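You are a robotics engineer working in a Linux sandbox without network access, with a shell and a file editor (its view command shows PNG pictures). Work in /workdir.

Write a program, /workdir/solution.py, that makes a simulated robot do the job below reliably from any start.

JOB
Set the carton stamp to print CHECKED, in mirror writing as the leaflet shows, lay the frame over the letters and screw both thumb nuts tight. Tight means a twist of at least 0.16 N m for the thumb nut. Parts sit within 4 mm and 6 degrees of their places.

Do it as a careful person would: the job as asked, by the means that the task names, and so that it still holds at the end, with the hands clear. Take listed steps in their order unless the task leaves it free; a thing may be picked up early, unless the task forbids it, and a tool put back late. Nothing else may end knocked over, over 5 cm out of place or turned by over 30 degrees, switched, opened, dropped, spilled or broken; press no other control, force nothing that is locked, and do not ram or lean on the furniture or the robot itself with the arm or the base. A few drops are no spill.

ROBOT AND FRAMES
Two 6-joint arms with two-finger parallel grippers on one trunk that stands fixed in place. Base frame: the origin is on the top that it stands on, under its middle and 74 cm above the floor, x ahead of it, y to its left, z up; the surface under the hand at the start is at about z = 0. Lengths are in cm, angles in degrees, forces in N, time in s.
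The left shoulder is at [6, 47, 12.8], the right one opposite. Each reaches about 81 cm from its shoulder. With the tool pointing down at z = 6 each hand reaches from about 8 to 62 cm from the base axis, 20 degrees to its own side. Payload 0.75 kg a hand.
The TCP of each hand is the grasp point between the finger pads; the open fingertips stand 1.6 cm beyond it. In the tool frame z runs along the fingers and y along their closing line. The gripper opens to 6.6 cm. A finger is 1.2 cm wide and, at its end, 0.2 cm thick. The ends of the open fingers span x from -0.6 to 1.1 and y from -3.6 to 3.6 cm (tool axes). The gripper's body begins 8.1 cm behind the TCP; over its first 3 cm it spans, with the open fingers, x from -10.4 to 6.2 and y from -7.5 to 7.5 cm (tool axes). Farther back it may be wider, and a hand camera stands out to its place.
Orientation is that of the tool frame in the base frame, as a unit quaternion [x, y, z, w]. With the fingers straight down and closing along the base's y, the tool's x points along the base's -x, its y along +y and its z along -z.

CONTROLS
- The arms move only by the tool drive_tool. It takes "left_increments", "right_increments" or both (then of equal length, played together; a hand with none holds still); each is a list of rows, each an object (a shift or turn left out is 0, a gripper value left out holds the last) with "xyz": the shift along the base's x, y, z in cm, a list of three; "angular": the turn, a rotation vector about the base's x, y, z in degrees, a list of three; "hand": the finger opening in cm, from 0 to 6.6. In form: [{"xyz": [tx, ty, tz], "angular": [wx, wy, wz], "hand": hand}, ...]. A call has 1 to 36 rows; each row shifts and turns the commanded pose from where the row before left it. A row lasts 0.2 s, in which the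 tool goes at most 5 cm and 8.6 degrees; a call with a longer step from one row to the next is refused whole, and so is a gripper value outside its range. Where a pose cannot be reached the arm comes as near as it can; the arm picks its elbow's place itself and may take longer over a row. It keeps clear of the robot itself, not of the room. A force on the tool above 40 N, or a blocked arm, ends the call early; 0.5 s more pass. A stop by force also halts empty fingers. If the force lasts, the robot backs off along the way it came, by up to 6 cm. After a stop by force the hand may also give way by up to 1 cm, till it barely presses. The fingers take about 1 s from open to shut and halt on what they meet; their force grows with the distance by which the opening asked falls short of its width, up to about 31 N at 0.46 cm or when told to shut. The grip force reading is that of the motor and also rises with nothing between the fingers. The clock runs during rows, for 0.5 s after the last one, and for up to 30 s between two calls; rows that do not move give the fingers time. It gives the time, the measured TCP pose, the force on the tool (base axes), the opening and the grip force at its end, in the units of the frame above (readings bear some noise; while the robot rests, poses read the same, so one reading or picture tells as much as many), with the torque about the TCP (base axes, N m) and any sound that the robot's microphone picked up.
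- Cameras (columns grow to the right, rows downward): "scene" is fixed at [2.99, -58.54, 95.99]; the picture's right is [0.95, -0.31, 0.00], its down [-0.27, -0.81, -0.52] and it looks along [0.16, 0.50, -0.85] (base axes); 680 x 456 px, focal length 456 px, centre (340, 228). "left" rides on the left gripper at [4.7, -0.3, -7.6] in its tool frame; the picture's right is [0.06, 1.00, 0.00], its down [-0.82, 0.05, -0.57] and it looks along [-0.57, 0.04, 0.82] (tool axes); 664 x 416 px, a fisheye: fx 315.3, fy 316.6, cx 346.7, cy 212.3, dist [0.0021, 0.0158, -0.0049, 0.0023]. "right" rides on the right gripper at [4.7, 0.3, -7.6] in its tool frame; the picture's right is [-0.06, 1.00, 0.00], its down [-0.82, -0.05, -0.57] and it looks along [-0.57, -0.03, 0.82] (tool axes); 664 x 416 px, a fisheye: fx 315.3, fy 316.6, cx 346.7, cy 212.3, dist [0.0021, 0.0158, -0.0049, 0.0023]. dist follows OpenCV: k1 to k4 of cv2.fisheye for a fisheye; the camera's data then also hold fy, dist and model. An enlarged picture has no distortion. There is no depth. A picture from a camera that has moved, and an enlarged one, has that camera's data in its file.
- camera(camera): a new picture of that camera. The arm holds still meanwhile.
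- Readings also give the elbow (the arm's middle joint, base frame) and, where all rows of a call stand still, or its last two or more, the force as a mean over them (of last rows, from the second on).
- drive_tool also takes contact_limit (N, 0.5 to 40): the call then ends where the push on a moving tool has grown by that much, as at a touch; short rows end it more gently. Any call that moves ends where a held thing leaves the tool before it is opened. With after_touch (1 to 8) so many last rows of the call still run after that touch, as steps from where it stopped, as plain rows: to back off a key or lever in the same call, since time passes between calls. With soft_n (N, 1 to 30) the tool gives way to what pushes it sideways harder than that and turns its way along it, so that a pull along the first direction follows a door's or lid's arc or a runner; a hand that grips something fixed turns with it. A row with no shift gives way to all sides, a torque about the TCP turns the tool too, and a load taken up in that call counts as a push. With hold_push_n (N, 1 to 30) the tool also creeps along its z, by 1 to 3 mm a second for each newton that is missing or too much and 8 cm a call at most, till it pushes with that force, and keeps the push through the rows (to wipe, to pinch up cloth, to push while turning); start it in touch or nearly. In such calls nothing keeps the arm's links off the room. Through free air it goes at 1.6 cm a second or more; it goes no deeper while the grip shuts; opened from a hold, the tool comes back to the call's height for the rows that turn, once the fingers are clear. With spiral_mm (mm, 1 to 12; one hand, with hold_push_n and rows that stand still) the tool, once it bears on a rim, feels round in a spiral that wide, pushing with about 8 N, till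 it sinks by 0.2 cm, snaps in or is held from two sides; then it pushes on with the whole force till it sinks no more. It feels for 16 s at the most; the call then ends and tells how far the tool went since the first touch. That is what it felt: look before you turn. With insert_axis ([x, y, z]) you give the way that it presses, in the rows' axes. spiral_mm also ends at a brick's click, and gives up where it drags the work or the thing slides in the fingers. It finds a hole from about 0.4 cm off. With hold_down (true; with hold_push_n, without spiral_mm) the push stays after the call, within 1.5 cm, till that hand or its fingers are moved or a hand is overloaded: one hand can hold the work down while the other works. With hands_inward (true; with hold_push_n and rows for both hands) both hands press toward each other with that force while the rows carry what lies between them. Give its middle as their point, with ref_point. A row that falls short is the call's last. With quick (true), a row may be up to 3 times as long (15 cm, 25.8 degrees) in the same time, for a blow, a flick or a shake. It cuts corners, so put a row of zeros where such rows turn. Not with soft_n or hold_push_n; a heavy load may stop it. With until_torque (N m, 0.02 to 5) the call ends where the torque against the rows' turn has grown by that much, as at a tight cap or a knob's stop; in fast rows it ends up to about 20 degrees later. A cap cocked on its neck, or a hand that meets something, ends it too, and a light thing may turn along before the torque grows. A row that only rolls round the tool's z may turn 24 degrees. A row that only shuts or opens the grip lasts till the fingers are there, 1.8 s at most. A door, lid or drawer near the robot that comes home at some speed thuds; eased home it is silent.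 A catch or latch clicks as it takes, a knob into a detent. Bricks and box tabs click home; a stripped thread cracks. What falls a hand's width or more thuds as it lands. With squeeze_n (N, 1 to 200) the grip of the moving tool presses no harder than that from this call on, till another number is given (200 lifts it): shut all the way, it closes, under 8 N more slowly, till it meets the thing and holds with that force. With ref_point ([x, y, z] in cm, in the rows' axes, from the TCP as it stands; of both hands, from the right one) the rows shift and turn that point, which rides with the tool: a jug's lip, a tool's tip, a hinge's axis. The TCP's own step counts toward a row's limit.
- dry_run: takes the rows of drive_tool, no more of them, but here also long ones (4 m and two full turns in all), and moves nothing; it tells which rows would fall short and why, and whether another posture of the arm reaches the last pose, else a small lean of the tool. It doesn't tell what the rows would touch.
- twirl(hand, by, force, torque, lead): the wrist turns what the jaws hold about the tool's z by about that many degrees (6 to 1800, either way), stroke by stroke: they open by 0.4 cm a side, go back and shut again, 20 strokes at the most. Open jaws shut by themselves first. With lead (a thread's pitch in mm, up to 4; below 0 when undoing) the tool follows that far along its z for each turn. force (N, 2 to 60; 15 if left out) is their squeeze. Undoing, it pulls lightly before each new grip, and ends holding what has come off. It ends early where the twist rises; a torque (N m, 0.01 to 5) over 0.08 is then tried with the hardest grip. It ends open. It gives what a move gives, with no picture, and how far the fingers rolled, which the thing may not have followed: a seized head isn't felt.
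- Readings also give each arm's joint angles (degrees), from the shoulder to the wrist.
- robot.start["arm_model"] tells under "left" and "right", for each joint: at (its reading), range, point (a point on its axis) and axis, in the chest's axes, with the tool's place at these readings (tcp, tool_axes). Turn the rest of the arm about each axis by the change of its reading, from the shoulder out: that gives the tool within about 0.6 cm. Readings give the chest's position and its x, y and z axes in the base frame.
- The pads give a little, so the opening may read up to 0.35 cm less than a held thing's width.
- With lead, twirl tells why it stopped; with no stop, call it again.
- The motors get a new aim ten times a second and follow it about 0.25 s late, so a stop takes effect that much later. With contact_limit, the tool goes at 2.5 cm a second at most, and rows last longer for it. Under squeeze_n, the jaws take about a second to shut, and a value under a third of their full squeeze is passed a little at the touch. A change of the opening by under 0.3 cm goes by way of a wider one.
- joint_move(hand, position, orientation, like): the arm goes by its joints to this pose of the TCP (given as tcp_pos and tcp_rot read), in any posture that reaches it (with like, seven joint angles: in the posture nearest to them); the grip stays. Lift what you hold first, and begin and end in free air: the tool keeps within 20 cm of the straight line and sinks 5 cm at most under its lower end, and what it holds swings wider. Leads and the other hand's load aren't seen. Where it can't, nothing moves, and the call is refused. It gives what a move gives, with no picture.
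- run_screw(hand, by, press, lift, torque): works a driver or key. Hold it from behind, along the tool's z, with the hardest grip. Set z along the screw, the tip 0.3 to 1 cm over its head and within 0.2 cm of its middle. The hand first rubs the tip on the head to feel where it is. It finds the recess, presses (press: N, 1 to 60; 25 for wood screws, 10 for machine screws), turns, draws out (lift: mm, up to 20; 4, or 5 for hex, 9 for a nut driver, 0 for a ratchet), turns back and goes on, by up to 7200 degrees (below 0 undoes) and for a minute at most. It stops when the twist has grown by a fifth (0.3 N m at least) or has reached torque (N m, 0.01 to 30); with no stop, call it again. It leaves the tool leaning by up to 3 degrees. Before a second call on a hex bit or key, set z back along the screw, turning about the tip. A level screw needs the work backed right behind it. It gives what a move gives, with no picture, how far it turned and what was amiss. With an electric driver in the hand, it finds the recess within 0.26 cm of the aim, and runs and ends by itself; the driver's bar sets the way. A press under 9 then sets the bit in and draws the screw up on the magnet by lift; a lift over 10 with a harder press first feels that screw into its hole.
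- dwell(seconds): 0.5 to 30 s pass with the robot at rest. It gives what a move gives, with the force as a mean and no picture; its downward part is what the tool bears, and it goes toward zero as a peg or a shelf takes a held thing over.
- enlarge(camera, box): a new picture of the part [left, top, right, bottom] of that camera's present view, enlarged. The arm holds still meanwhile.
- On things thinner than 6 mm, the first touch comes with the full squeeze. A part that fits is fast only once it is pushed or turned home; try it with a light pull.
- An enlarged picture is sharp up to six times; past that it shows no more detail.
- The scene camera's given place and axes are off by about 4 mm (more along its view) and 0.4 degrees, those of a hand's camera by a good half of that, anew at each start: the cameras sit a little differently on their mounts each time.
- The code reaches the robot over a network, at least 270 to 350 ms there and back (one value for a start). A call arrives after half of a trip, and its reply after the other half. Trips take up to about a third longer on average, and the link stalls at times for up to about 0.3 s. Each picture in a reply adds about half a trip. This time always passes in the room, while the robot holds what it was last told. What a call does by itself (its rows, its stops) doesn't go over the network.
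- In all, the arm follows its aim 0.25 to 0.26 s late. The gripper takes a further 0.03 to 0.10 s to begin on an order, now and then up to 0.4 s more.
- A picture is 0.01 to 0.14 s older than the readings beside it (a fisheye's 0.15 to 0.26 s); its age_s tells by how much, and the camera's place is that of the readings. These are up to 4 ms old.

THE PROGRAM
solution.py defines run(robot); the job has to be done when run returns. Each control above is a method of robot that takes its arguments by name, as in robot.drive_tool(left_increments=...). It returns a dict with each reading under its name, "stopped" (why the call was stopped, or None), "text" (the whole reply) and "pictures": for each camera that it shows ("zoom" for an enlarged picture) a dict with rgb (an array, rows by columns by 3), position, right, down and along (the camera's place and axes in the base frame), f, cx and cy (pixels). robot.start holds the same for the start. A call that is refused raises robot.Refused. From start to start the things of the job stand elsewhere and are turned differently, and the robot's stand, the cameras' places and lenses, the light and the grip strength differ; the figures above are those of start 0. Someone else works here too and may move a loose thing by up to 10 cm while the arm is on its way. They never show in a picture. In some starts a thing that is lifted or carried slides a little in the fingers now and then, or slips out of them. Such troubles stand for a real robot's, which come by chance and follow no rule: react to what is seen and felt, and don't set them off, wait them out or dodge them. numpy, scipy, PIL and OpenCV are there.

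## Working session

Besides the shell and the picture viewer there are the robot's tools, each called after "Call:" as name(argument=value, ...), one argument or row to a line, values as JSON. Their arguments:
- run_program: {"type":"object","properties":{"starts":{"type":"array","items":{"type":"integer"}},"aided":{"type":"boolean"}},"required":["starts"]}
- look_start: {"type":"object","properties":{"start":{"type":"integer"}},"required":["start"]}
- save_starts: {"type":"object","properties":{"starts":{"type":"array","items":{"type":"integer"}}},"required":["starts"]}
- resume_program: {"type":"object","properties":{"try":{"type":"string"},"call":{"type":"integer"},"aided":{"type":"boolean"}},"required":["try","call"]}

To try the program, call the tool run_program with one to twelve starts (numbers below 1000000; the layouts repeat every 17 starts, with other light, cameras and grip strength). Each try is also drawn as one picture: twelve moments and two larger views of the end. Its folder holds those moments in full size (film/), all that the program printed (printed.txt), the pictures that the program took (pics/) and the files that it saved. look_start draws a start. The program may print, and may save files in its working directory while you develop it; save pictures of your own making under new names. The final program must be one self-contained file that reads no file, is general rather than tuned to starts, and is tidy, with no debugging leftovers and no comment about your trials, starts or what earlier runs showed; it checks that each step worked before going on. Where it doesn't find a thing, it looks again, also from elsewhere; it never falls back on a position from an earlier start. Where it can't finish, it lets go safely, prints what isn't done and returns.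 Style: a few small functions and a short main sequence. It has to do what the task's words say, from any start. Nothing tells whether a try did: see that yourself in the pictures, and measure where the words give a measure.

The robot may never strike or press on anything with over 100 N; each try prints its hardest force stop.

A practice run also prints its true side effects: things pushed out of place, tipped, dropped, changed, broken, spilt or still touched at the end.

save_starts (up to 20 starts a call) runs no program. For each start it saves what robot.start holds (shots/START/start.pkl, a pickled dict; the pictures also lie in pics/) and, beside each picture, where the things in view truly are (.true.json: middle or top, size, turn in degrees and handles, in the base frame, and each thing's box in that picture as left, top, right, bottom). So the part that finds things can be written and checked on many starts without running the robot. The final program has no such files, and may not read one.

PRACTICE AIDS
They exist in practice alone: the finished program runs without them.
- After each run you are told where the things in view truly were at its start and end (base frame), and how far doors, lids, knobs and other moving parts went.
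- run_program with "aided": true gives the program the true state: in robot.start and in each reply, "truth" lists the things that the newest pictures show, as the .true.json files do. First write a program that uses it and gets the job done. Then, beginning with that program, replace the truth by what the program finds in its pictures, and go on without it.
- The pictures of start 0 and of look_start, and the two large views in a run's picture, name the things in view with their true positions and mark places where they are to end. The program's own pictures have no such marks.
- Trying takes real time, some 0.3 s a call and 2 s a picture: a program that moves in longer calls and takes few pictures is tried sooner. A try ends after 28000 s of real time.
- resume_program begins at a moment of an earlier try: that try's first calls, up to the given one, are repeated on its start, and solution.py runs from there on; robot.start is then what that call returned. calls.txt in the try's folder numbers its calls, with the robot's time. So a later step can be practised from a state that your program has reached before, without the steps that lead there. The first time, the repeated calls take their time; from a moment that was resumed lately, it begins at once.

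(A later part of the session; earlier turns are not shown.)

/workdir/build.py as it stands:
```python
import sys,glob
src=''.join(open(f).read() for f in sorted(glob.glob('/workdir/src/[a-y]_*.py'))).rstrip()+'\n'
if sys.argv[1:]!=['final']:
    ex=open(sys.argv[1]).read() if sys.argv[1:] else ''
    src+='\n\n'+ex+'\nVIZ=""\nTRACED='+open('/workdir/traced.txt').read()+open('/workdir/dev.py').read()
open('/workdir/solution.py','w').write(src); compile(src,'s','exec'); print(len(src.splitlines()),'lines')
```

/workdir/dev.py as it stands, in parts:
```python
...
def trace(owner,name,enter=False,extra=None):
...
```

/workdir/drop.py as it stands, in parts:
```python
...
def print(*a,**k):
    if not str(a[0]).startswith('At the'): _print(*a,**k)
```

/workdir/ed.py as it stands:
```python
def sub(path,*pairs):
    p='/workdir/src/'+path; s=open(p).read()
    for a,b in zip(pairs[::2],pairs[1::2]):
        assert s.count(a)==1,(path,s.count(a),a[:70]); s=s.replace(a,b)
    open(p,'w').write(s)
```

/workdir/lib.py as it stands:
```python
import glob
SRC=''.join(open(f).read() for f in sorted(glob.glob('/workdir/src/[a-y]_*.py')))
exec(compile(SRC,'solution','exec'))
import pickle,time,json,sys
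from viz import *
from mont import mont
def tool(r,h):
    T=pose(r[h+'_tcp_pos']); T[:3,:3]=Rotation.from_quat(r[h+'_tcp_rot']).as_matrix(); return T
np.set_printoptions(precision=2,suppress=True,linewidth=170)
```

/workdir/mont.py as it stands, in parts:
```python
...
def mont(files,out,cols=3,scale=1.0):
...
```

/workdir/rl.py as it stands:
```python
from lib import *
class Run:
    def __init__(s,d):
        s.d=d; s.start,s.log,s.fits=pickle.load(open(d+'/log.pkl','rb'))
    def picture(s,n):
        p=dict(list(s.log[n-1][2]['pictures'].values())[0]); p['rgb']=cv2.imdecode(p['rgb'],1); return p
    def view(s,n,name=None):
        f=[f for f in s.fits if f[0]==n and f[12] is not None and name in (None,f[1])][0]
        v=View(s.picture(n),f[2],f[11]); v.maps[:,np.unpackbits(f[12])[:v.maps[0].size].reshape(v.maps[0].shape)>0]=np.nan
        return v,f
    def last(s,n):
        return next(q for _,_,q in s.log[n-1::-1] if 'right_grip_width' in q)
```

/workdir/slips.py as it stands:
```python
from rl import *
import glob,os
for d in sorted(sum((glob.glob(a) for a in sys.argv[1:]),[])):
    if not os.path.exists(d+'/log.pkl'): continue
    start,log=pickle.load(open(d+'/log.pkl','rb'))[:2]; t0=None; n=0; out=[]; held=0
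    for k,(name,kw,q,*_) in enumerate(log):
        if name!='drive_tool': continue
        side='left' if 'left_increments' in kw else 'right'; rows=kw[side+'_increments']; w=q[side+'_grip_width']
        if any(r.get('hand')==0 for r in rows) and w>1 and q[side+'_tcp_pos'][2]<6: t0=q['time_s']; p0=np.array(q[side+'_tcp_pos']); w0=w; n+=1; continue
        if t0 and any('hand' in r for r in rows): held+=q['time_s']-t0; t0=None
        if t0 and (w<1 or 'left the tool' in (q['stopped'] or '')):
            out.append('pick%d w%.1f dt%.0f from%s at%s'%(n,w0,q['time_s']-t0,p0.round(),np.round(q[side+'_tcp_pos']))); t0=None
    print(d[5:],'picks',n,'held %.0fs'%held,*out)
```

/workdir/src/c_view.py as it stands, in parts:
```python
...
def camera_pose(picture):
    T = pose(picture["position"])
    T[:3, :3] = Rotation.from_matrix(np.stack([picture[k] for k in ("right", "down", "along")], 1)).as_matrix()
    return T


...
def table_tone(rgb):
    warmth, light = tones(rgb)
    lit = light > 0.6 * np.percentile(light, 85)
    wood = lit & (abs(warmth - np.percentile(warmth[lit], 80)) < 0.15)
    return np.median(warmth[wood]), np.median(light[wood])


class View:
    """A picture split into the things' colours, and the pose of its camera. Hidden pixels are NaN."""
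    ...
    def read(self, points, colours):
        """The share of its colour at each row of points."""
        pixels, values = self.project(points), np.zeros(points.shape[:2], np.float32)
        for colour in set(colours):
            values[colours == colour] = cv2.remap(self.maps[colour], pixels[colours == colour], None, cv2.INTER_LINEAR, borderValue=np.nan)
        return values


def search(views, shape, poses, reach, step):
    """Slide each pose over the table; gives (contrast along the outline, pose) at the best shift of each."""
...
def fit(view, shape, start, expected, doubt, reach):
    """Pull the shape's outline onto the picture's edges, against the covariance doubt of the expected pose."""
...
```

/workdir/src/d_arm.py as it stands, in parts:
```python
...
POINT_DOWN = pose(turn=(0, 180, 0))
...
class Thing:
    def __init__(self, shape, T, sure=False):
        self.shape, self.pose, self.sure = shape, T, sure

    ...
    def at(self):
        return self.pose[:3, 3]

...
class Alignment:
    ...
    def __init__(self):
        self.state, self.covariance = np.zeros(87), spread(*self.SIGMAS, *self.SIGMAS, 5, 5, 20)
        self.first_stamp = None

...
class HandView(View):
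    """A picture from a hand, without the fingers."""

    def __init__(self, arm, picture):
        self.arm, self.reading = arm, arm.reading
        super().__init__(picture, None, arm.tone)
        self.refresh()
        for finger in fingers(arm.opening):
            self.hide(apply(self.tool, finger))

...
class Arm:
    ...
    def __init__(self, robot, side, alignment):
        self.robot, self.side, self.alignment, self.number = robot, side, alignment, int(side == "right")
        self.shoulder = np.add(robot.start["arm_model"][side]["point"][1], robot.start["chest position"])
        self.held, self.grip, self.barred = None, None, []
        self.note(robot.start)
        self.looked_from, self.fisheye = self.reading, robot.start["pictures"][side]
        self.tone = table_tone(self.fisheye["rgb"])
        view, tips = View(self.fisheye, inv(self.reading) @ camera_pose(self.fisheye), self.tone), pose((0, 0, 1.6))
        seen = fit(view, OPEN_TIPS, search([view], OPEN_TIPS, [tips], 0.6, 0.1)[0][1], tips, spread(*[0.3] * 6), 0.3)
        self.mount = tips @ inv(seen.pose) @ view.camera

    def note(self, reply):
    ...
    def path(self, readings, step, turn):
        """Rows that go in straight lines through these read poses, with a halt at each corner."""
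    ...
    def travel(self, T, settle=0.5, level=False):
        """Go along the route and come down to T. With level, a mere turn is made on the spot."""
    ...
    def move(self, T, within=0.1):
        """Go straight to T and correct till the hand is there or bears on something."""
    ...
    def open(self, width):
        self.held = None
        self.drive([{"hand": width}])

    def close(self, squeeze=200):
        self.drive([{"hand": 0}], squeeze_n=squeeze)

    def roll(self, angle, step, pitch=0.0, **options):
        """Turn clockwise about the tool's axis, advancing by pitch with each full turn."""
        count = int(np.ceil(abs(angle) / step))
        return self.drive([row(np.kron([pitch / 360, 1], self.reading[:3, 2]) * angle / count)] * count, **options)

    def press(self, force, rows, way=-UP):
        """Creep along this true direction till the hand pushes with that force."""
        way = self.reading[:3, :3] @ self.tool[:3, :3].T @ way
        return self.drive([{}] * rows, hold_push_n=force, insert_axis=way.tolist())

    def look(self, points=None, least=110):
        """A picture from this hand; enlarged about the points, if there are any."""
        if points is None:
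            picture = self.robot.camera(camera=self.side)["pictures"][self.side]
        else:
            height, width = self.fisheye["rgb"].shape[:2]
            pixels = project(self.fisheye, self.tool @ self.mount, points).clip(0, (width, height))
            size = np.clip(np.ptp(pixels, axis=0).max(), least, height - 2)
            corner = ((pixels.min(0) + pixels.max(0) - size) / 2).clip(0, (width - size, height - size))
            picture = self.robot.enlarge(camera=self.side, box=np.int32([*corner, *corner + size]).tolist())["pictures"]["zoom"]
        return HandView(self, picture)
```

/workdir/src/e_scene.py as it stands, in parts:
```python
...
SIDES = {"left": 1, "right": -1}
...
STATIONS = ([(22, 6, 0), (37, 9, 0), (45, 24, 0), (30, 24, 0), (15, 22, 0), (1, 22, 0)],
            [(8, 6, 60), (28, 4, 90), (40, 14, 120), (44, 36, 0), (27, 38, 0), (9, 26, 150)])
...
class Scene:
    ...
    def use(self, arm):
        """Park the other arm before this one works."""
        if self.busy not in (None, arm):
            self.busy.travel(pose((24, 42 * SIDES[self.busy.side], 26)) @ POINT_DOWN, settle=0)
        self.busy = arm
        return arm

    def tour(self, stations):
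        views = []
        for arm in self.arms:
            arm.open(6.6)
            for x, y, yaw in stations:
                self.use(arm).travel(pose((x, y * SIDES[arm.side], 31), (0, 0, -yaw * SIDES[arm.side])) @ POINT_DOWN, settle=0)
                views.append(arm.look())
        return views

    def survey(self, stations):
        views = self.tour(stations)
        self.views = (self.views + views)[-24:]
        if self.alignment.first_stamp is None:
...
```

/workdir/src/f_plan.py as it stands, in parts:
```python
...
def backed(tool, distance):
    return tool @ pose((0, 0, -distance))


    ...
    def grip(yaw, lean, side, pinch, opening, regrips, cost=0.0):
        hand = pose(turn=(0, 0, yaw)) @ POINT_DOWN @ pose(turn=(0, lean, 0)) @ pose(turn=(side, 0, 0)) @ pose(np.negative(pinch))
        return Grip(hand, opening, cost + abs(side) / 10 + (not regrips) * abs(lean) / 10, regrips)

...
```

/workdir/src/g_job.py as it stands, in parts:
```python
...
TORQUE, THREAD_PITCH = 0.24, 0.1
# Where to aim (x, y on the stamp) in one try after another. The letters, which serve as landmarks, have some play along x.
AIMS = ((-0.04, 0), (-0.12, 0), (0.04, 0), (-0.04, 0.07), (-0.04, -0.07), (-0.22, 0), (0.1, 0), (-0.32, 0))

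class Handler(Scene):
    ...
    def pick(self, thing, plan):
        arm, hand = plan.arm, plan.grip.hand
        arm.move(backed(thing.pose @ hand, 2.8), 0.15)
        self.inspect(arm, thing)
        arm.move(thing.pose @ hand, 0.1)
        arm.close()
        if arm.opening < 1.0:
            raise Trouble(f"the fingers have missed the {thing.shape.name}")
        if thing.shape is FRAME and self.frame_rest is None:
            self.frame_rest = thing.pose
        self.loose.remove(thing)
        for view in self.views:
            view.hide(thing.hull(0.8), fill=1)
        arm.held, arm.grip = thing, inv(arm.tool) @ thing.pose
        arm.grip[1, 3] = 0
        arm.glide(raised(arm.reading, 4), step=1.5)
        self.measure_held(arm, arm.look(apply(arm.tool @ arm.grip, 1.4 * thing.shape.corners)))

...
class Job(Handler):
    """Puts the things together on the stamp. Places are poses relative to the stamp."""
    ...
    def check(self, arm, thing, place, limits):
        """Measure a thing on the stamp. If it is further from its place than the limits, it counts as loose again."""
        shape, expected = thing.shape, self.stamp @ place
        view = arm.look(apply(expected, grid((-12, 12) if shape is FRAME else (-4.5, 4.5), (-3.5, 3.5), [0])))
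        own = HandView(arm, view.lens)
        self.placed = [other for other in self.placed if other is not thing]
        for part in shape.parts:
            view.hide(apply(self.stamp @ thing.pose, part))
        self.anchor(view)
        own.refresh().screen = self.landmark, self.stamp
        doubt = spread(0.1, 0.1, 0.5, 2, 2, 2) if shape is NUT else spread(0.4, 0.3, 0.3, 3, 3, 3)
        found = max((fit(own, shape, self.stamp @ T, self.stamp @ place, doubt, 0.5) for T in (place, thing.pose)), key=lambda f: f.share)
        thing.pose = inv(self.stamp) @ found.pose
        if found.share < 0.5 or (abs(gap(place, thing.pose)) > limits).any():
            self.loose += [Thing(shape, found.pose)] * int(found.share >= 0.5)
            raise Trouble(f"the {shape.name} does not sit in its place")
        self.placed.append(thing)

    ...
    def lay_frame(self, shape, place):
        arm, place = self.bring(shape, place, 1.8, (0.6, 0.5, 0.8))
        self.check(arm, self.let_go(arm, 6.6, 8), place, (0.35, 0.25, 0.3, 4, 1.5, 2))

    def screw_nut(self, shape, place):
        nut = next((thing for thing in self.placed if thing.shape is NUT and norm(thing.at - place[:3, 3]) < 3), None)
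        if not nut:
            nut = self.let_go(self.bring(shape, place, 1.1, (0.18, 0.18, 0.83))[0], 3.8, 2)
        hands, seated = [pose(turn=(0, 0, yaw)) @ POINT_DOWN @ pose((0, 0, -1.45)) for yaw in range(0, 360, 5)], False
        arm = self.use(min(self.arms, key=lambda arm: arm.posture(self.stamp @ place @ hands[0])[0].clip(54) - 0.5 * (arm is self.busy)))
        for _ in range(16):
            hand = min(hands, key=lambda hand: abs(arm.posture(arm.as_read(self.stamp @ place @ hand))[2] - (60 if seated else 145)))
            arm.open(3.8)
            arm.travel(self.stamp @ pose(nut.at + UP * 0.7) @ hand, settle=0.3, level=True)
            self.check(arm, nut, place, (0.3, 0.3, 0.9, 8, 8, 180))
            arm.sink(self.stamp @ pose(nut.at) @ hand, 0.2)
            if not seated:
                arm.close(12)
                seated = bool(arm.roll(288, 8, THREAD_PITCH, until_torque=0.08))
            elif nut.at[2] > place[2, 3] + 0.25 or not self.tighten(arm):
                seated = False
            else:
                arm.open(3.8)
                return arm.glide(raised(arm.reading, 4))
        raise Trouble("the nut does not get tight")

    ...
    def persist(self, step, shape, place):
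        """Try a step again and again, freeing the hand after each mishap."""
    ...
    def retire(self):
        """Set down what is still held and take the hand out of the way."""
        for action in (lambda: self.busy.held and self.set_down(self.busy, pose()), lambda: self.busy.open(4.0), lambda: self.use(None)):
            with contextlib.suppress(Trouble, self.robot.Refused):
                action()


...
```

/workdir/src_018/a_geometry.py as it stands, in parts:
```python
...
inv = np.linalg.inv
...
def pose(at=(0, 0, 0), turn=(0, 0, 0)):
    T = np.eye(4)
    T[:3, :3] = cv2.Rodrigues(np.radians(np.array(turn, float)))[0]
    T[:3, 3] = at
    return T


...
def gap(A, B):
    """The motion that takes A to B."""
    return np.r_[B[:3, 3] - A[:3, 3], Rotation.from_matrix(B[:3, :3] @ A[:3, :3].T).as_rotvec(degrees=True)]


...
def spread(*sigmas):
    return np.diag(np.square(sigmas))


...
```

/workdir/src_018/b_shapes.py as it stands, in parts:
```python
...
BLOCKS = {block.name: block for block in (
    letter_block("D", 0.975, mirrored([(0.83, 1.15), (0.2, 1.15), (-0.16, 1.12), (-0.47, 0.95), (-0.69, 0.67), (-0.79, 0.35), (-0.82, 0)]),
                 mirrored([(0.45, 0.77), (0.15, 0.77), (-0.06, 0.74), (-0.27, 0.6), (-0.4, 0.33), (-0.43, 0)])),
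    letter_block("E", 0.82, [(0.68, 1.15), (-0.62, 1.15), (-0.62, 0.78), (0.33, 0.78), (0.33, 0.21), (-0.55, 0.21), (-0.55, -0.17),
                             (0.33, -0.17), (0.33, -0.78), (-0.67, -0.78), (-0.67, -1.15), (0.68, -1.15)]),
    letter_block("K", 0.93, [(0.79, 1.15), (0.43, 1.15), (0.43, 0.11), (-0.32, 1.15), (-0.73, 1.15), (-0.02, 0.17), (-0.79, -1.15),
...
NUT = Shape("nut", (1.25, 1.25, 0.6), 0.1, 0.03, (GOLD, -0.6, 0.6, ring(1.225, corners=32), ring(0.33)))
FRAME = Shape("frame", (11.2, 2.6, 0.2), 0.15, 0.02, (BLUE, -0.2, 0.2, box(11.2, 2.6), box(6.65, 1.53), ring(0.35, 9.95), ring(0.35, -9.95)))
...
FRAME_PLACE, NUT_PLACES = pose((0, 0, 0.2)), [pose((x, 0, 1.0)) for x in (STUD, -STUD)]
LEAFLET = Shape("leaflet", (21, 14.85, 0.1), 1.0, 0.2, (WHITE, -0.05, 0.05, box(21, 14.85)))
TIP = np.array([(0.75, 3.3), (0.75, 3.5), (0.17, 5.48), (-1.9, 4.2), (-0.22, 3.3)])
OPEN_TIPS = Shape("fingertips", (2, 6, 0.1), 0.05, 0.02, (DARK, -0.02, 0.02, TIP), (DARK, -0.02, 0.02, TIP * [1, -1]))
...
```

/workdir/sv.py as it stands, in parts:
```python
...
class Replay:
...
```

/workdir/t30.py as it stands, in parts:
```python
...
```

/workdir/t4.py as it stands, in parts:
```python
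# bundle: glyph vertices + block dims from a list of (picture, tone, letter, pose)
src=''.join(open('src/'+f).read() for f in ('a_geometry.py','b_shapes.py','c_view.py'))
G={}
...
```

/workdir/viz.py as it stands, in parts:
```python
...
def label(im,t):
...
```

```bash
cd /workdir; cat > e.py <<'E'
from ed import sub
sub('d_arm.py',
'''        self.tone = table_tone(self.fisheye["rgb"])
        view, tips = View(self.fisheye, inv(self.reading) @ camera_pose(self.fisheye), self.tone), pose((0, 0, 1.6))
        seen = fit(view, OPEN_TIPS, search([view], OPEN_TIPS, [tips], 0.6, 0.1)[0][1], tips, spread(*[0.3] * 6), 0.3)
        self.mount = tips @ inv(seen.pose) @ view.camera
''','''        self.tone, self.mount = table_tone(self.fisheye["rgb"]), inv(self.reading) @ camera_pose(self.fisheye)

    def calibrate(self, views):
        """Find where the camera truly sits, by the open fingertips that all these pictures have in common."""
        view = View(dict(self.fisheye, rgb=np.median([view.lens["rgb"] for view in views], 0)), self.mount, self.tone)
        _, start = search([view], OPEN_TIPS, [pose((0, 0, FINGER_END + z)) for z in np.arange(-1.2, 1.3, 0.15)], 1.2, 0.1)[0]
        self.mount = pose((0, 0, FINGER_END)) @ inv(fit(view, OPEN_TIPS, start, start, spread(*[0.3] * 6), 0.3).pose) @ self.mount
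''',
'''    def __init__(self, arm, picture):
        self.arm, self.reading = arm, arm.reading
''','''    def __init__(self, arm, picture, reading):
        self.arm, self.reading = arm, reading
''','HandView(self, picture)','HandView(self, picture, self.reading)')
sub('b_shapes.py','''TIP = np''','''FINGER_END = 1.6
TIP = np''')
sub('e_scene.py',
'''            arm.open(6.6)
            for x, y, yaw in stations:
                self.use(arm).travel(pose((x, y * SIDES[arm.side], 31), (0, 0, -yaw * SIDES[arm.side])) @ POINT_DOWN, settle=0)
                views.append(arm.look())
''','''            arm.open(6.6)
            looks = []
            for x, y, yaw in stations:
                self.use(arm).travel(pose((x, y * SIDES[arm.side], 31), (0, 0, -yaw * SIDES[arm.side])) @ POINT_DOWN, settle=0)
                looks.append(arm.look())
            if not self.views:
                arm.calibrate(looks)
            views += [HandView(arm, view.lens, view.reading) for view in looks]
''')
sub('g_job.py',
'''own = HandView(arm, view.lens)''','''own = HandView(arm, view.lens, view.reading)''',
'''        arm.move(thing.pose @ hand, 0.1)
        arm.close()
''','''        arm.move(thing.pose @ hand, 0.1)
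        arm.close()
        if thing.shape.name in BLOCKS and arm.opening > 3.3:
            arm.open(plan.grip.opening)
            arm.move(backed(thing.pose @ hand, 0.4), 0.1)
            arm.close()
''',
'''((-0.04, 0), (-0.12, 0), (0.04, 0), (-0.04, 0.07), (-0.04, -0.07), (-0.22, 0), (0.1, 0), (-0.32, 0))''',
'''((0, 0), (-0.08, 0), (0.08, 0), (0, 0.07), (0, -0.07), (-0.18, 0), (0.14, 0), (-0.28, 0))''',
'''1.8, (0.6, 0.5, 0.8))''','''1.8, (0.6, 0.5, 0.8), aside=-0.04)''',
'''                seated = bool(arm.roll(288, 8, THREAD_PITCH, until_torque=0.08))
''','''                push = {"hold_push_n": 1.5} if nut.at[2] > place[2, 3] + 0.35 else {}
                if push:
                    arm.press(1.5, 5)
                seated = bool(arm.roll(288, 8, THREAD_PITCH, until_torque=0.08, **push))
''')
E
python3 e.py; cat > t29.py <<'E'
from sv import *
import glob,re,os
seen=set()
for d in sorted(glob.glob('runs/01[689]_start*'))[::-1]:
    n=d.split('start')[1]
    if n in seen or not os.path.exists(d+'/log.pkl'): continue
    seen.add(n); r=Run(d); job=Job(Replay(r)); m0=[a.mount.copy() for a in job.arms]; job.tour(STATIONS[0])
    tr=open(d+'/trace.txt').read()
    for a,m in zip(job.arms,m0):
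        side=a.side; p=r.start['pictures'][side]; view,tips=View(p,m,a.tone),pose((0,0,1.6))
        s=fit(view,OPEN_TIPS,search([view],OPEN_TIPS,[tips],0.6,0.1)[0][1],tips,spread(*[0.3]*6),0.3)
        g=np.array([[float(x) for x in m.split()] for m in re.findall(r'measure_held +%s +=.* grip \[([^\]]*)\]'%side,tr)]).reshape(-1,6)
        print(n,side,gap(tips,m@inv(a.mount)@tips)[:3],'change',gap(s.pose,m@inv(a.mount)@tips),'grip y %.2f'%np.median(g[:,1]) if len(g) else '',flush=True)
E
python3 t29.py
cat > nuts.py <<'E'
def experiment(robot):
    job=Job(robot); job.survey(STATIONS[0])
    for step in [(job.lay_frame,FRAME,FRAME_PLACE)]+[(job.screw_nut,NUT,p) for p in NUT_PLACES]: print(job.persist(*step))
    job.retire()
E
```

```text
44 right [-0.48 -0.28  0.77] change [-0.3  -0.26  0.79  0.11 -0.   -0.26] grip y -0.25
44 left [ 0.12 -0.03 -0.45] change [ 0.01 -0.   -0.01  0.   -0.   -0.  ] grip y 0.01
43 right [ 0.14  0.28 -0.34] change [ 0.01 -0.   -0.01  0.03  0.   -0.04] grip y 0.01
43 left [ 0.49 -0.15 -0.18] change [-0.    0.   -0.05 -0.01  0.    0.04] grip y 0.01
40 right [ 0.1   0.21 -0.43] change [ 0.    0.   -0.02  0.01 -0.   -0.01] grip y 0.01
40 left [ 0.3   0.21 -0.01] change [-0.01 -0.   -0.03 -0.01  0.    0.04] grip y -0.01
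38 right [-0.13  0.04  0.31] change [-0.01  0.    0.03 -0.    0.    0.02] grip y 0.02
38 left [-0.29 -0.19 -0.02] change [-0.   -0.   -0.01  0.01 -0.   -0.04] grip y 0.01
36 right [-0.01 -0.17  0.11] change [ 0.  0. -0. -0.  0.  0.] grip y 0.02
36 left [ 0.07  0.09 -0.53] change [ 0.01 -0.01 -0.04  0.01 -0.   -0.03] grip y 0.00
35 right [-0.11  0.1   0.14] change [-0.    0.   -0.    0.   -0.    0.02] grip y 0.01
35 left [-0.12 -0.08 -0.03] change [ 0.   -0.   -0.01  0.   -0.   -0.01] grip y 0.08
34 right [-0.    0.09  0.11] change [-0.    0.    0.    0.01 -0.   -0.01] grip y 0.02
34 left [ 0.08 -0.12  0.33] change [-0.    0.   -0.01 -0.02  0.    0.04] grip y 0.02
30 right [ 0.02 -0.08  0.31] change [-0.   -0.    0.01 -0.    0.    0.01] grip y 0.01
30 left [ 0.5   0.02 -0.39] change [ 0.01 -0.01 -0.05  0.01 -0.   -0.03] grip y -0.01
32 right [ 0.02 -0.04  0.05] change [ 0.    0.    0.   -0.01  0.    0.02] grip y 0.01
32 left [-0.12  0.23  0.24] change [-0.   -0.   -0.    0.01 -0.   -0.02] grip y -0.01
28 right [ 0.34 -0.16 -0.34] change [ 0.01  0.01 -0.03 -0.05  0.    0.11] grip y 0.04
28 left [ 0.35 -0.16 -0.22] change [ 0.01 -0.   -0.02  0.    0.   -0.02] grip y 0.01
27 right [ 0.23 -0.06  0.11] change [ 0.03  0.01 -0.01  0.05  0.   -0.12] grip y 0.03
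27 left [-0.09 -0.1   0.37] change [ 0.   -0.    0.02 -0.01  0.    0.  ] grip y 0.01
24 right [ 0.   -0.03  0.02] change [-0.   -0.    0.01  0.01 -0.   -0.01] grip y 0.02
24 left [0.11 0.15 0.1 ] change [-0.  0.  0.  0.  0.  0.] grip y 0.00
20 right [ 0.49  0.2  -0.23] change [ 0.01  0.   -0.01  0.01  0.   -0.01] grip y 0.01
20 left [ 0.11 -0.18 -0.16] change [ 0.   -0.   -0.01 -0.01 -0.    0.01] grip y 0.02
25 right [ 0.14 -0.04  0.34] change [-0.01 -0.    0.03  0.    0.    0.01] grip y 0.01
25 left [ 0.03 -0.26  0.06] change [-0.   -0.    0.    0.01  0.   -0.04] grip y 0.02
22 right [-0.14  0.26  0.27] change [0.   0.   0.   0.   0.   0.01] grip y 0.01
22 left [ 0.45 -0.09 -0.2 ] change [ 0.01 -0.01 -0.02 -0.01 -0.    0.03] grip y 0.02
```

```bash
cd /workdir; python3 build.py nuts.py
```

```text
1375 lines
```

Call:
run_program(
  starts=[36,43],
  aided=true,
)

```text
start 36: the program ran to its end; ended at 910 s after 481 calls; force stops 0; side effects: none; picture: runs/020_start36/film.png
truly, at the start (base frame, cm): letter d block middle [11.4, 27.9, 1.3], turned -92.0 degrees; letter e block middle [36.8, 24.8, 1.7], turned 25.0 degrees; letter k block middle [40.6, -0.3, 1.3], turned 70.0 degrees; letter c block middle [45.5, 27.6, 1.3], turned 174.0 degrees; letter e block middle [15.7, -2.1, 1.3], turned -72.0 degrees; letter h block middle [22.5, 16.8, 1.3], turned 12.0 degrees; letter c block middle [37.1, 16.1, 1.7], turned 95.0 degrees; type frame middle [40.9, -39.4, 1.6], turned -72.0 degrees; thumb nut middle [10.9, -18.3, 0.6], turned 169.0 degrees; thumb nut middle [38.6, -5.7, 0.6], turned -78.0 degrees; carton stamp middle [30.0, -10.0, 5.8], turned -90.0 degrees; type tray middle [33.6, 19.1, 0.5], turned -91.0 degrees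; letter a block middle [36.8, 11.2, 1.7], turned -93.0 degrees; stamp leaflet middle [62.5, -8.3, 13.3], turned -99.0 degrees; frame rest middle [40.9, -39.4, 0.7], turned -72.0 degrees
truly, at the end (base frame, cm): letter d block middle [11.4, 27.9, 1.3], turned -92.0 degrees; letter e block middle [36.8, 24.8, 1.7], turned 25.0 degrees; letter k block middle [40.6, -0.3, 1.3], turned 70.0 degrees; letter c block middle [45.5, 27.6, 1.3], turned 174.0 degrees; letter e block middle [15.7, -2.1, 1.3], turned -72.0 degrees; letter h block middle [22.5, 16.8, 1.3], turned 12.0 degrees; letter c block middle [37.1, 16.1, 1.7], turned 95.0 degrees; type frame middle [30.0, -9.9, 9.3], turned 90.0 degrees; thumb nut middle [30.0, -19.9, 10.1], turned 64.0 degrees; thumb nut middle [30.0, 0.0, 10.1], turned 177.0 degrees; frame rest middle [40.9, -39.4, 0.7], turned -72.0 degrees; type tray middle [33.6, 19.1, 0.5], turned -91.0 degrees; carton stamp middle [30.0, -10.0, 5.8], turned -90.0 degrees; letter a block middle [36.8, 11.2, 1.7], turned -93.0 degrees
True
True
True
calls 481 pics 57 sim 910 real 873 cpu 117 troubles 0

start 43: the program ran to its end; ended at 917 s after 462 calls; force stops 0; side effects: none; picture: runs/020_start43/film.png
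truly, at the start (base frame, cm): letter d block middle [47.5, 14.4, 1.3], turned -114.0 degrees; letter e block middle [17.3, -16.4, 1.3], turned -91.0 degrees; letter k block middle [31.7, 15.4, 1.7], turned 84.0 degrees; letter c block middle [44.5, -2.1, 1.3], turned 162.0 degrees; letter e block middle [20.0, 6.2, 1.3], turned 17.0 degrees; letter h block middle [32.9, 35.4, 1.3], turned -149.0 degrees; letter c block middle [9.9, 30.6, 1.3], turned -148.0 degrees; type frame middle [42.2, -31.4, 1.6], turned -103.0 degrees; thumb nut middle [22.8, -37.8, 0.6], turned 6.0 degrees; thumb nut middle [21.4, -27.9, 0.6], turned -44.0 degrees; carton stamp middle [30.0, -10.0, 5.8], turned -90.0 degrees; letter a block middle [36.0, 10.9, 1.7], turned -92.0 degrees; type tray middle [32.6, 18.7, 0.5], turned -90.0 degrees; frame rest middle [42.2, -31.4, 0.7], turned -103.0 degrees; stamp leaflet middle [62.4, -16.5, 13.3], turned -83.0 degrees
truly, at the end (base frame, cm): letter d block middle [47.5, 14.4, 1.3], turned -114.0 degrees; letter e block middle [17.3, -16.4, 1.3], turned -91.0 degrees; letter k block middle [31.7, 15.4, 1.7], turned 84.0 degrees; letter c block middle [44.5, -2.1, 1.3], turned 162.0 degrees; letter e block middle [20.0, 6.2, 1.3], turned 17.0 degrees; letter h block middle [32.9, 35.4, 1.3], turned -149.0 degrees; letter c block middle [9.9, 30.6, 1.3], turned -148.0 degrees; type frame middle [29.9, -10.1, 9.3], turned -90.0 degrees; thumb nut middle [30.0, -20.0, 10.1], turned -98.0 degrees; thumb nut middle [30.0, -0.1, 10.1], turned 31.0 degrees; frame rest middle [42.2, -31.4, 0.7], turned -103.0 degrees; type tray middle [32.6, 18.7, 0.5], turned -90.0 degrees; carton stamp middle [30.0, -10.0, 5.8], turned -90.0 degrees; letter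 a block middle [36.0, 10.9, 1.7], turned -92.0 degrees
True
True
At the nut: the nut has slipped out of the fingers.
At the nut: the nut has slipped out of the fingers.
True
calls 462 pics 62 sim 917 real 884 cpu 141 troubles 2
```

```bash
cd /workdir; python3 t30.py 'runs/020*' | awk 'NF>1' | cut -c1-200; grep -h -E "roll.* 288|press" runs/020_start*/trace.txt | sed 's/  */ /g' | cut -c1-170 | head -60; python3 slips.py 'runs/019*' 'runs/020*'
```

```text
020_start36 (0.04 -0.01 1.53) 0.63 [r-0.47] 0.52 [r-0.22] 0.47 [r-0.33] 0.41 0.33 0.24 0.16 0.10 0.02
020_start36 (0.00 0.04 1.53) 0.60 [r-0.68] 0.55 [r-0.45] 0.49 [r-0.62] 0.39 0.33 0.27 0.22 0.09 -0.09
020_start43 (-0.07 0.06 1.50) 0.57 [r-0.19] 0.47 [r-0.22] 0.41 [r-0.21] 0.33 0.24 0.18 0.12 0.06 0.05
020_start43 (0.04 -0.02 1.45) 0.52 [r-0.50] 0.52 [r-0.46] 0.40 [r-0.55] 0.32 0.28 0.24 0.14 0.04 -0.02
 146 243.7 press right 1.50 5 = None tool (29.60 -19.96 11.98 y9.8 t179.7) F [-0.8, -1.3, 2.6] | 
 147 251.8 roll right 288 8 0.10 = None tool (29.67 -19.98 11.76 y82.0 t178.8) j6 144 w 2.38 twist 0.04 F [0.8, 0.8, 2.9]
 161 276.1 press right 1.50 5 = None tool (29.58 -20.02 12.07 y9.8 t179.6) F [-2.1, -2.1, 3.4] | 
 162 287.9 roll right 288 8 0.10 = None tool (29.67 -20.02 11.85 y82.3 t178.7) j6 143 w 2.46 twist 0.06 F [1.7, 0.7, 2.4]
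 176 312.5 press right 1.50 5 = None tool (29.52 -20.01 11.92 y9.6 t179.4) F [-0.7, -1.6, 5.7] | 
 177 322.1 roll right 288 8 0.10 = None tool (29.67 -20.04 11.71 y82.3 t178.3) j6 143 w 2.37 twist 0.02 F [0.1, 0.0, 4.0]
 190 345.4 press right 1.50 5 = None tool (29.72 -20.02 12.09 y9.8 t179.9) F [-1.5, -2.1, 3.9] | 
 191 355.8 roll right 288 8 0.10 = None tool (29.68 -19.94 11.81 y82.2 t178.7) j6 143 w 2.43 twist 0.05 F [1.4, 1.4, 3.6]
 206 390.4 roll right 288 8 0.10 = None tool (29.64 -20.02 11.61 y82.2 t178.9) j6 143 w 2.36 twist 0.04 F [0.1, -1.1, 5.7]
 221 424.3 roll right 288 8 0.10 = None tool (29.66 -19.88 11.52 y82.2 t179.1) j6 144 w 2.41 twist 0.06 F [3.4, 2.0, 1.5]
 236 458.4 roll right 288 8 0.10 = None tool (29.62 -19.81 11.56 y82.1 t179.6) j6 144 w 2.38 twist 0.05 F [5.6, 5.7, -0.1]
 254 493.7 roll right 288 8 0.10 = stopped in row 25 (right hand): the torque grew by the amount asked; the commanded pose is now the measured one tool (29.31 -19.93 11.4
 337 624.5 press right 1.50 5 = None tool (29.51 -0.18 12.16 y25.0 t179.8) F [1.8, 2.9, 2.4] | 
 338 632.6 roll right 288 8 0.10 = None tool (29.66 -0.13 11.58 y96.8 t177.7) j6 143 w 2.39 twist 0.01 F [1.5, 3.8, 1.4]
 349 654.0 press right 1.50 5 = None tool (29.56 -0.17 12.12 y24.8 t179.6) F [1.0, 2.3, 2.1] | 
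 350 663.8 roll right 288 8 0.10 = None tool (29.66 -0.07 11.71 y96.9 t177.7) j6 143 w 2.38 twist 0.05 F [2.5, 4.4, 3.2]
 369 693.5 press right 1.50 5 = None tool (29.69 -0.10 11.80 y24.8 t179.8) F [-0.2, -0.3, 5.8] | 
 370 702.3 roll right 288 8 0.10 = None tool (29.66 0.02 11.46 y97.1 t179.1) j6 143 w 2.39 twist -0.01 F [1.1, 5.1, 7.3]
 388 731.5 press right 1.50 5 = None tool (29.67 -0.12 12.02 y25.4 t179.7) F [1.3, 1.2, 3.8] | 
 389 740.4 roll right 288 8 0.10 = None tool (29.65 -0.07 11.36 y97.3 t178.9) j6 143 w 2.36 twist 0.00 F [1.8, 3.5, -0.5]
 405 774.3 roll right 288 8 0.10 = None tool (29.69 -0.05 11.80 y97.3 t178.3) j6 143 w 2.39 twist 0.05 F [2.5, 4.1, 6.2]
 420 806.6 roll right 288 8 0.10 = None tool (29.64 0.08 11.81 y97.2 t178.7) j6 143 w 2.36 twist 0.05 F [3.7, 5.8, 4.7]
 436 839.4 roll right 288 8 0.10 = None tool (29.75 -0.04 11.62 y97.1 t178.7) j6 143 w 2.39 twist 0.03 F [0.4, 1.5, 5.2]
 454 873.0 roll right 288 8 0.10 = stopped in row 24 (right hand): the torque grew by the amount asked; the commanded pose is now the measured one tool (29.61 -0.06 11.27
 120 203.2 press right 1.50 5 = None tool (29.95 -19.71 12.18 y15.0 t179.9) F [-0.6, -0.2, 0.4] | 
 121 213.7 roll right 288 8 0.10 = None tool (29.98 -19.76 12.03 y87.3 t179.1) j6 140 w 2.42 twist 0.07 F [0.8, 0.7, 4.6]
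 136 238.8 press right 1.50 5 = None tool (29.86 -19.73 11.95 y15.0 t179.9) F [1.5, 0.5, 1.1] | 
 137 250.5 roll right 288 8 0.10 = None tool (29.98 -19.78 11.80 y87.1 t179.4) j6 141 w 2.38 twist 0.01 F [2.1, 0.6, 0.0]
 151 274.8 press right 1.50 5 = None tool (29.90 -19.74 11.94 y14.9 t179.8) F [-1.9, -0.3, 2.7] | 
 152 282.8 roll right 288 8 0.10 = None tool (30.04 -19.79 11.81 y87.6 t178.9) j6 140 w 2.43 twist 0.03 F [2.0, 1.2, 1.6]
 167 315.7 roll right 288 8 0.10 = None tool (30.00 -19.76 11.65 y86.7 t179.1) j6 141 w 2.39 twist 0.00 F [1.6, -0.1, 6.7]
 181 348.3 roll right 288 8 0.10 = None tool (30.01 -19.73 11.65 y87.2 t179.2) j6 141 w 2.42 twist 0.04 F [0.8, 0.0, 3.7]
 195 382.1 roll right 288 8 0.10 = None tool (30.01 -19.82 11.70 y86.8 t179.4) j6 141 w 2.39 twist 0.04 F [0.9, 0.2, 5.2]
 209 413.8 roll right 288 8 0.10 = None tool (30.01 -19.73 11.46 y86.7 t179.2) j6 141 w 2.44 twist 0.03 F [-0.4, -0.7, 4.8]
 223 443.3 roll right 288 8 0.10 = stopped in row 23 (right hand): the torque grew by the amount asked; the commanded pose is now the measured one tool (30.04 -19.67 11.6
 329 645.5 press right 1.50 5 = None tool (29.91 0.10 12.05 y25.3 t179.8) F [1.6, 3.4, -0.2] | 
 330 653.6 roll right 288 8 0.10 = None tool (29.99 0.13 11.69 y97.2 t178.0) j6 144 w 2.43 twist 0.02 F [1.8, 3.0, 3.7]
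 347 681.4 press right 1.50 5 = None tool (30.03 0.27 11.99 y25.2 t179.5) F [1.4, 1.5, 3.8] | 
 348 689.9 roll right 288 8 0.10 = None tool (29.96 0.30 11.71 y97.6 t178.9) j6 144 w 2.41 twist 0.01 F [1.4, 2.0, 6.4]
 367 719.1 press right 1.50 5 = None tool (29.84 0.14 11.57 y25.4 t179.7) F [1.0, 1.9, 5.2] | 
 368 728.4 roll right 288 8 0.10 = None tool (30.00 0.08 11.35 y97.8 t178.4) j6 144 w 2.38 twist 0.04 F [1.7, -0.8, 1.0]
 382 759.3 roll right 288 8 0.10 = None tool (29.95 0.30 11.91 y97.5 t178.4) j6 144 w 2.37 twist 0.04 F [4.2, 8.2, 0.5]
 392 786.7 roll right 288 8 0.10 = None tool (29.97 0.37 11.91 y97.2 t177.7) j6 144 w 2.37 twist 0.08 F [6.0, 10.2, 0.4]
 409 820.8 roll right 288 8 0.10 = None tool (29.99 0.26 11.65 y102.5 t179.1) j6 140 w 2.41 twist 0.05 F [1.2, 2.1, 7.9]
 420 849.4 roll right 288 8 0.10 = None tool (29.98 0.23 11.62 y102.0 t177.6) j6 140 w 2.38 twist 0.01 F [2.9, 4.9, 0.3]
 435 880.2 roll right 288 8 0.10 = stopped in row 27 (right hand): the torque grew by the amount asked; the commanded pose is now the measured one tool (29.62 0.14 11.87 
019_start30 picks 12 held 552s
019_start34 picks 14 held 498s
019_start35 picks 13 held 384s
019_start36 picks 16 held 586s
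019_start38 picks 15 held 520s pick9 w2.7 dt6 from[32.  9.  3.] at[21. -4. 19.]
019_start40 picks 14 held 480s pick6 w2.7 dt16 from[40. -7.  3.] at[15. -8.  5.] pick8 w1.9 dt12 from[22. 23.  3.] at[15. -6.  4.]
019_start43 picks 15 held 609s pick10 w1.7 dt1 from[10. 30.  2.] at[10. 31.  6.]
019_start44 picks 10 held 1721s
020_start36 picks 3 held 130s
020_start43 picks 5 held 101s pick3 w2.3 dt4 from[ 21. -28.   2.] at[ 21. -28.  18.] pick4 w2.3 dt3 from[ 21. -29.   2.] at[ 21. -29.   6.]
```

```bash
cd /workdir; for d in runs/015*; do echo == $d; grep -E "INJECT|DROPPED" $d/trace.txt | cut -c1-230 | sed 's/  */ /g' | awk '/INJECT/{printf "%s %s @%s %s %s ", $1,$4,$5,$6,$7; f=1; next} f{ $1="";$2="";$3=""; print; f=0}'; cat $d/printed.txt | head -3 | cut -c1-200; done
```

```text
== runs/015_start18
D True; E True; Traceback (most recent call last):
  File "solution.py", line 1352, in run
    try: _run(TAP)
== runs/015_start37
43 frame @(24.18 -42.52 18.69    frame[22.7, -43.9, 1.6] y-123.0 t0 | FOUND frame(23.17 -44.03 1.45 y57.6 t1.3) nut(-1.02 -31.76 0.34 y0.4 t0.2)
139 frame @(20.29 -9.26 12.09    frame[20.0, -9.9, 9.3] y-90.0 t0 | FOUND frame(20.20 -10.05 9.53 y90.6 t1.8)
174 frame @(20.37 -10.14 12.99    frame[19.9, -10.1, 9.3] y-90.0 t0 | FOUND frame(20.18 -10.18 9.94 y90.6 t3.2)
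261 nut @(11.63 -24.68 18.39    nut[9.1, -32.5, 0.6] y-34.0 t0 nut[4.7, -27.9, 0.6] y51.0 t0 | FOUND nut(5.21 -28.15 0.80 y0.4 t2.0)
285 nut @(5.04 -28.11 18.59    nut[9.1, -32.5, 0.6] y-34.0 t0 nut[4.3, -28.0, 0.6] y44.0 t0 | FOUND nut(4.95 -28.15 0.61 y0.3 t1.0)
330 nut @(9.55 -32.57 5.76    nut[9.0, -32.6, 0.6] y-34.0 t0 nut[20.0, -20.0, 10.7] y-29.0 t0 | FOUND
383 nut @(18.56 -2.99 17.91    nut[-0.1, -7.6, 0.6] y151.0 t180 nut[20.0, -20.0, 10.7] y-29.0 t0 | FOUND nut(0.07 -8.13 0.46 y0.3 t1.0)
403 nut @(0.14 -8.57 18.73    nut[-0.2, -7.6, 0.6] y152.0 t180 nut[20.0, -20.0, 10.7] y-29.0 t0 | FOUND nut(0.40 -7.99 0.14 y-0.5 t2.5)
frame True; nut True; nut True; calls 441 pics 108 sim 854 real 1250 cpu 211 troubles 7
== runs/015_start39
43 frame @(25.65 -9.16 14.75    frame[25.3, -10.0, 10.1] y-92.0 t4 | FOUND frame(25.86 -9.64 10.27 y88.5 t2.8)
67 frame @(25.45 -9.52 12.72    frame[17.4, -9.9, 2.0] y-96.0 t45 | FOUND frame(17.15 -11.81 2.57 y82.0 t72.4)
frame False; calls 447 pics 177 sim 1031 real 1524 cpu 350 troubles 8
== runs/015_start41
43 frame @(25.49 -24.55 18.25    frame[26.5, -37.4, 4.5] y-88.0 t20 | FOUND frame(26.10 -36.73 4.49 y91.6 t21.3)
65 frame @(26.00 -37.40 18.54    frame[25.5, -39.1, 1.6] y-84.0 t0 | FOUND frame(25.21 -38.38 1.27 y95.3 t1.0)
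88 frame @(24.98 -39.21 18.55    frame[25.9, -39.0, 1.6] y-87.0 t0 | FOUND frame(25.65 -38.33 1.27 y92.7 t1.1)
134 nut @(16.99 -14.25 18.80    nut[15.2, -12.3, 0.6] y-130.0 t0 nut[18.2, -41.1, 0.6] y-63.0 t0 | FOUND nut(15.04 -11.59 0.16 y-0.4 t2.3)
155 nut @(20.66 -19.37 18.86    nut[15.1, -17.7, 0.6] y-7.0 t180 nut[18.2, -41.1, 0.6] y-63.0 t0 | FOUND nut(14.89 -16.98 0.18 y0.6 t2.1)
178 nut @(24.37 -23.93 18.78    nut[23.2, -23.9, 10.1] y-77.0 t180 nut[18.2, -41.1, 0.6] y-63.0 t0 | FOUND nut(23.14 -23.29 9.58 y-0.5 t2.1)
frame True; nut True; nut False; calls 277 pics 84 sim 628 real 1010 cpu 213 troubles 3
== runs/015_start42
51 D @(27.10 -3.34 18.78    D[31.7, 0.3, 1.3] y-67.0 t0 | FOUND D(32.11 0.52 1.07 y-65.7 t0.8)
102 D @(18.51 -5.15 19.32    D[9.4, 5.7, 1.3] y-123.0 t0 | FOUND D(9.56 5.94 1.07 y-123.1 t0.7)
282 C @(25.32 -9.73 18.06    C[25.5, -14.9, 9.7] y103.0 t92 C[8.4, 26.2, 1.3] y53.0 t0 | FOUND
304 C @(9.54 25.03 18.60    C[25.5, -14.9, 9.7] y103.0 t92 C[9.0, 25.6, 1.3] y91.0 t0 | FOUND C(9.91 25.35 1.18 y92.5 t2.8)
382 ? @(7.11 -20.75 3.26    | FOUND ?(6.30 -20.53 0.72 y59.2 t89.7)
408 ? @(8.23 -21.00 3.27    | FOUND C(22.78 -15.57 10.22 y-37.8 t0.5) ?(7.20 -19.71 0.68 y63.5 t87.1)
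502 H @(25.00 -13.75 17.08    H[23.4, -13.4, 11.2] y-88.0 t27 | FOUND
760 H @(25.20 -13.51 12.77    H[16.8, -17.5, 1.3] y-103.0 t0 | FOUND H(17.25 -17.13 1.14 y77.2 t0.4)
D True; E True; K True; C True; E True; H False; calls 931 pics 240 sim 1740 real 2174 cpu 320 troubles 14
== runs/015_start47
65 nut @(20.24 -38.19 5.48    nut[20.3, -37.9, 0.6] y49.0 t0 nut[28.9, -6.5, 0.6] y-75.0 t0 | FOUND nut(20.61 -37.71 1.02 y-1.5 t1.0)
116 nut @(20.26 -20.27 13.18    nut[20.2, -26.1, 0.6] y12.0 t0 nut[20.0, -19.9, 10.7] y-161.0 t0 | FOUND nut(20.15 -19.59 10.13 y-1.5 t1.3)
141 nut @(7.26 -17.27 18.66    nut[8.9, -17.2, 0.6] y-163.0 t0 nut[20.0, -19.9, 10.7] y-161.0 t0 | FOUND nut(8.86 -17.02 0.22 y-0.3 t2.4)
frame True; nut False; nut False; calls 798 pics 284 sim 1922 real 2899 cpu 571 troubles 0
== runs/015_start48
71 D @(26.80 -5.49 18.87    D[8.5, 0.1, 1.0] y139.0 t90 | FOUND
132 ? @(10.11 -9.73 3.35    | FOUND ?(7.84 -9.32 0.64 y96.7 t92.6)
344 K @(24.29 -7.79 19.10    K[12.5, -6.7, 0.9] y17.0 t90 | FOUND ?(11.99 -6.62 0.73 y133.5 t90.9) ?(27.43 -6.35 10.22 y179.9 t175.3)
D True; E True; K False; calls 460 pics 112 sim 860 real 1205 cpu 182 troubles 10
== runs/015_start50
43 D @(20.99 -4.90 17.68    D[21.2, -13.1, 9.9] y0.0 t82 | FOUND
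D False; calls 391 pics 154 sim 867 real 1299 cpu 246 troubles 7
```

```bash
cd /workdir; cat > t31.py <<'E'
from rl import *
ims=[]
for d,a,b in (('50',43,52),('42',282,292),('42',502,512),('48',71,82),('39',67,78)):
    r=Run('runs/015_start'+d)
    for n in range(a,b):
        if r.log[n-1][0]=='camera':
            p=r.picture(n); ims.append(label(p['rgb'].copy(),'%s %d'%(d,n)))
mont(ims,'v/a.png',3)
E
python3 t31.py
```

```text
(no output)
```

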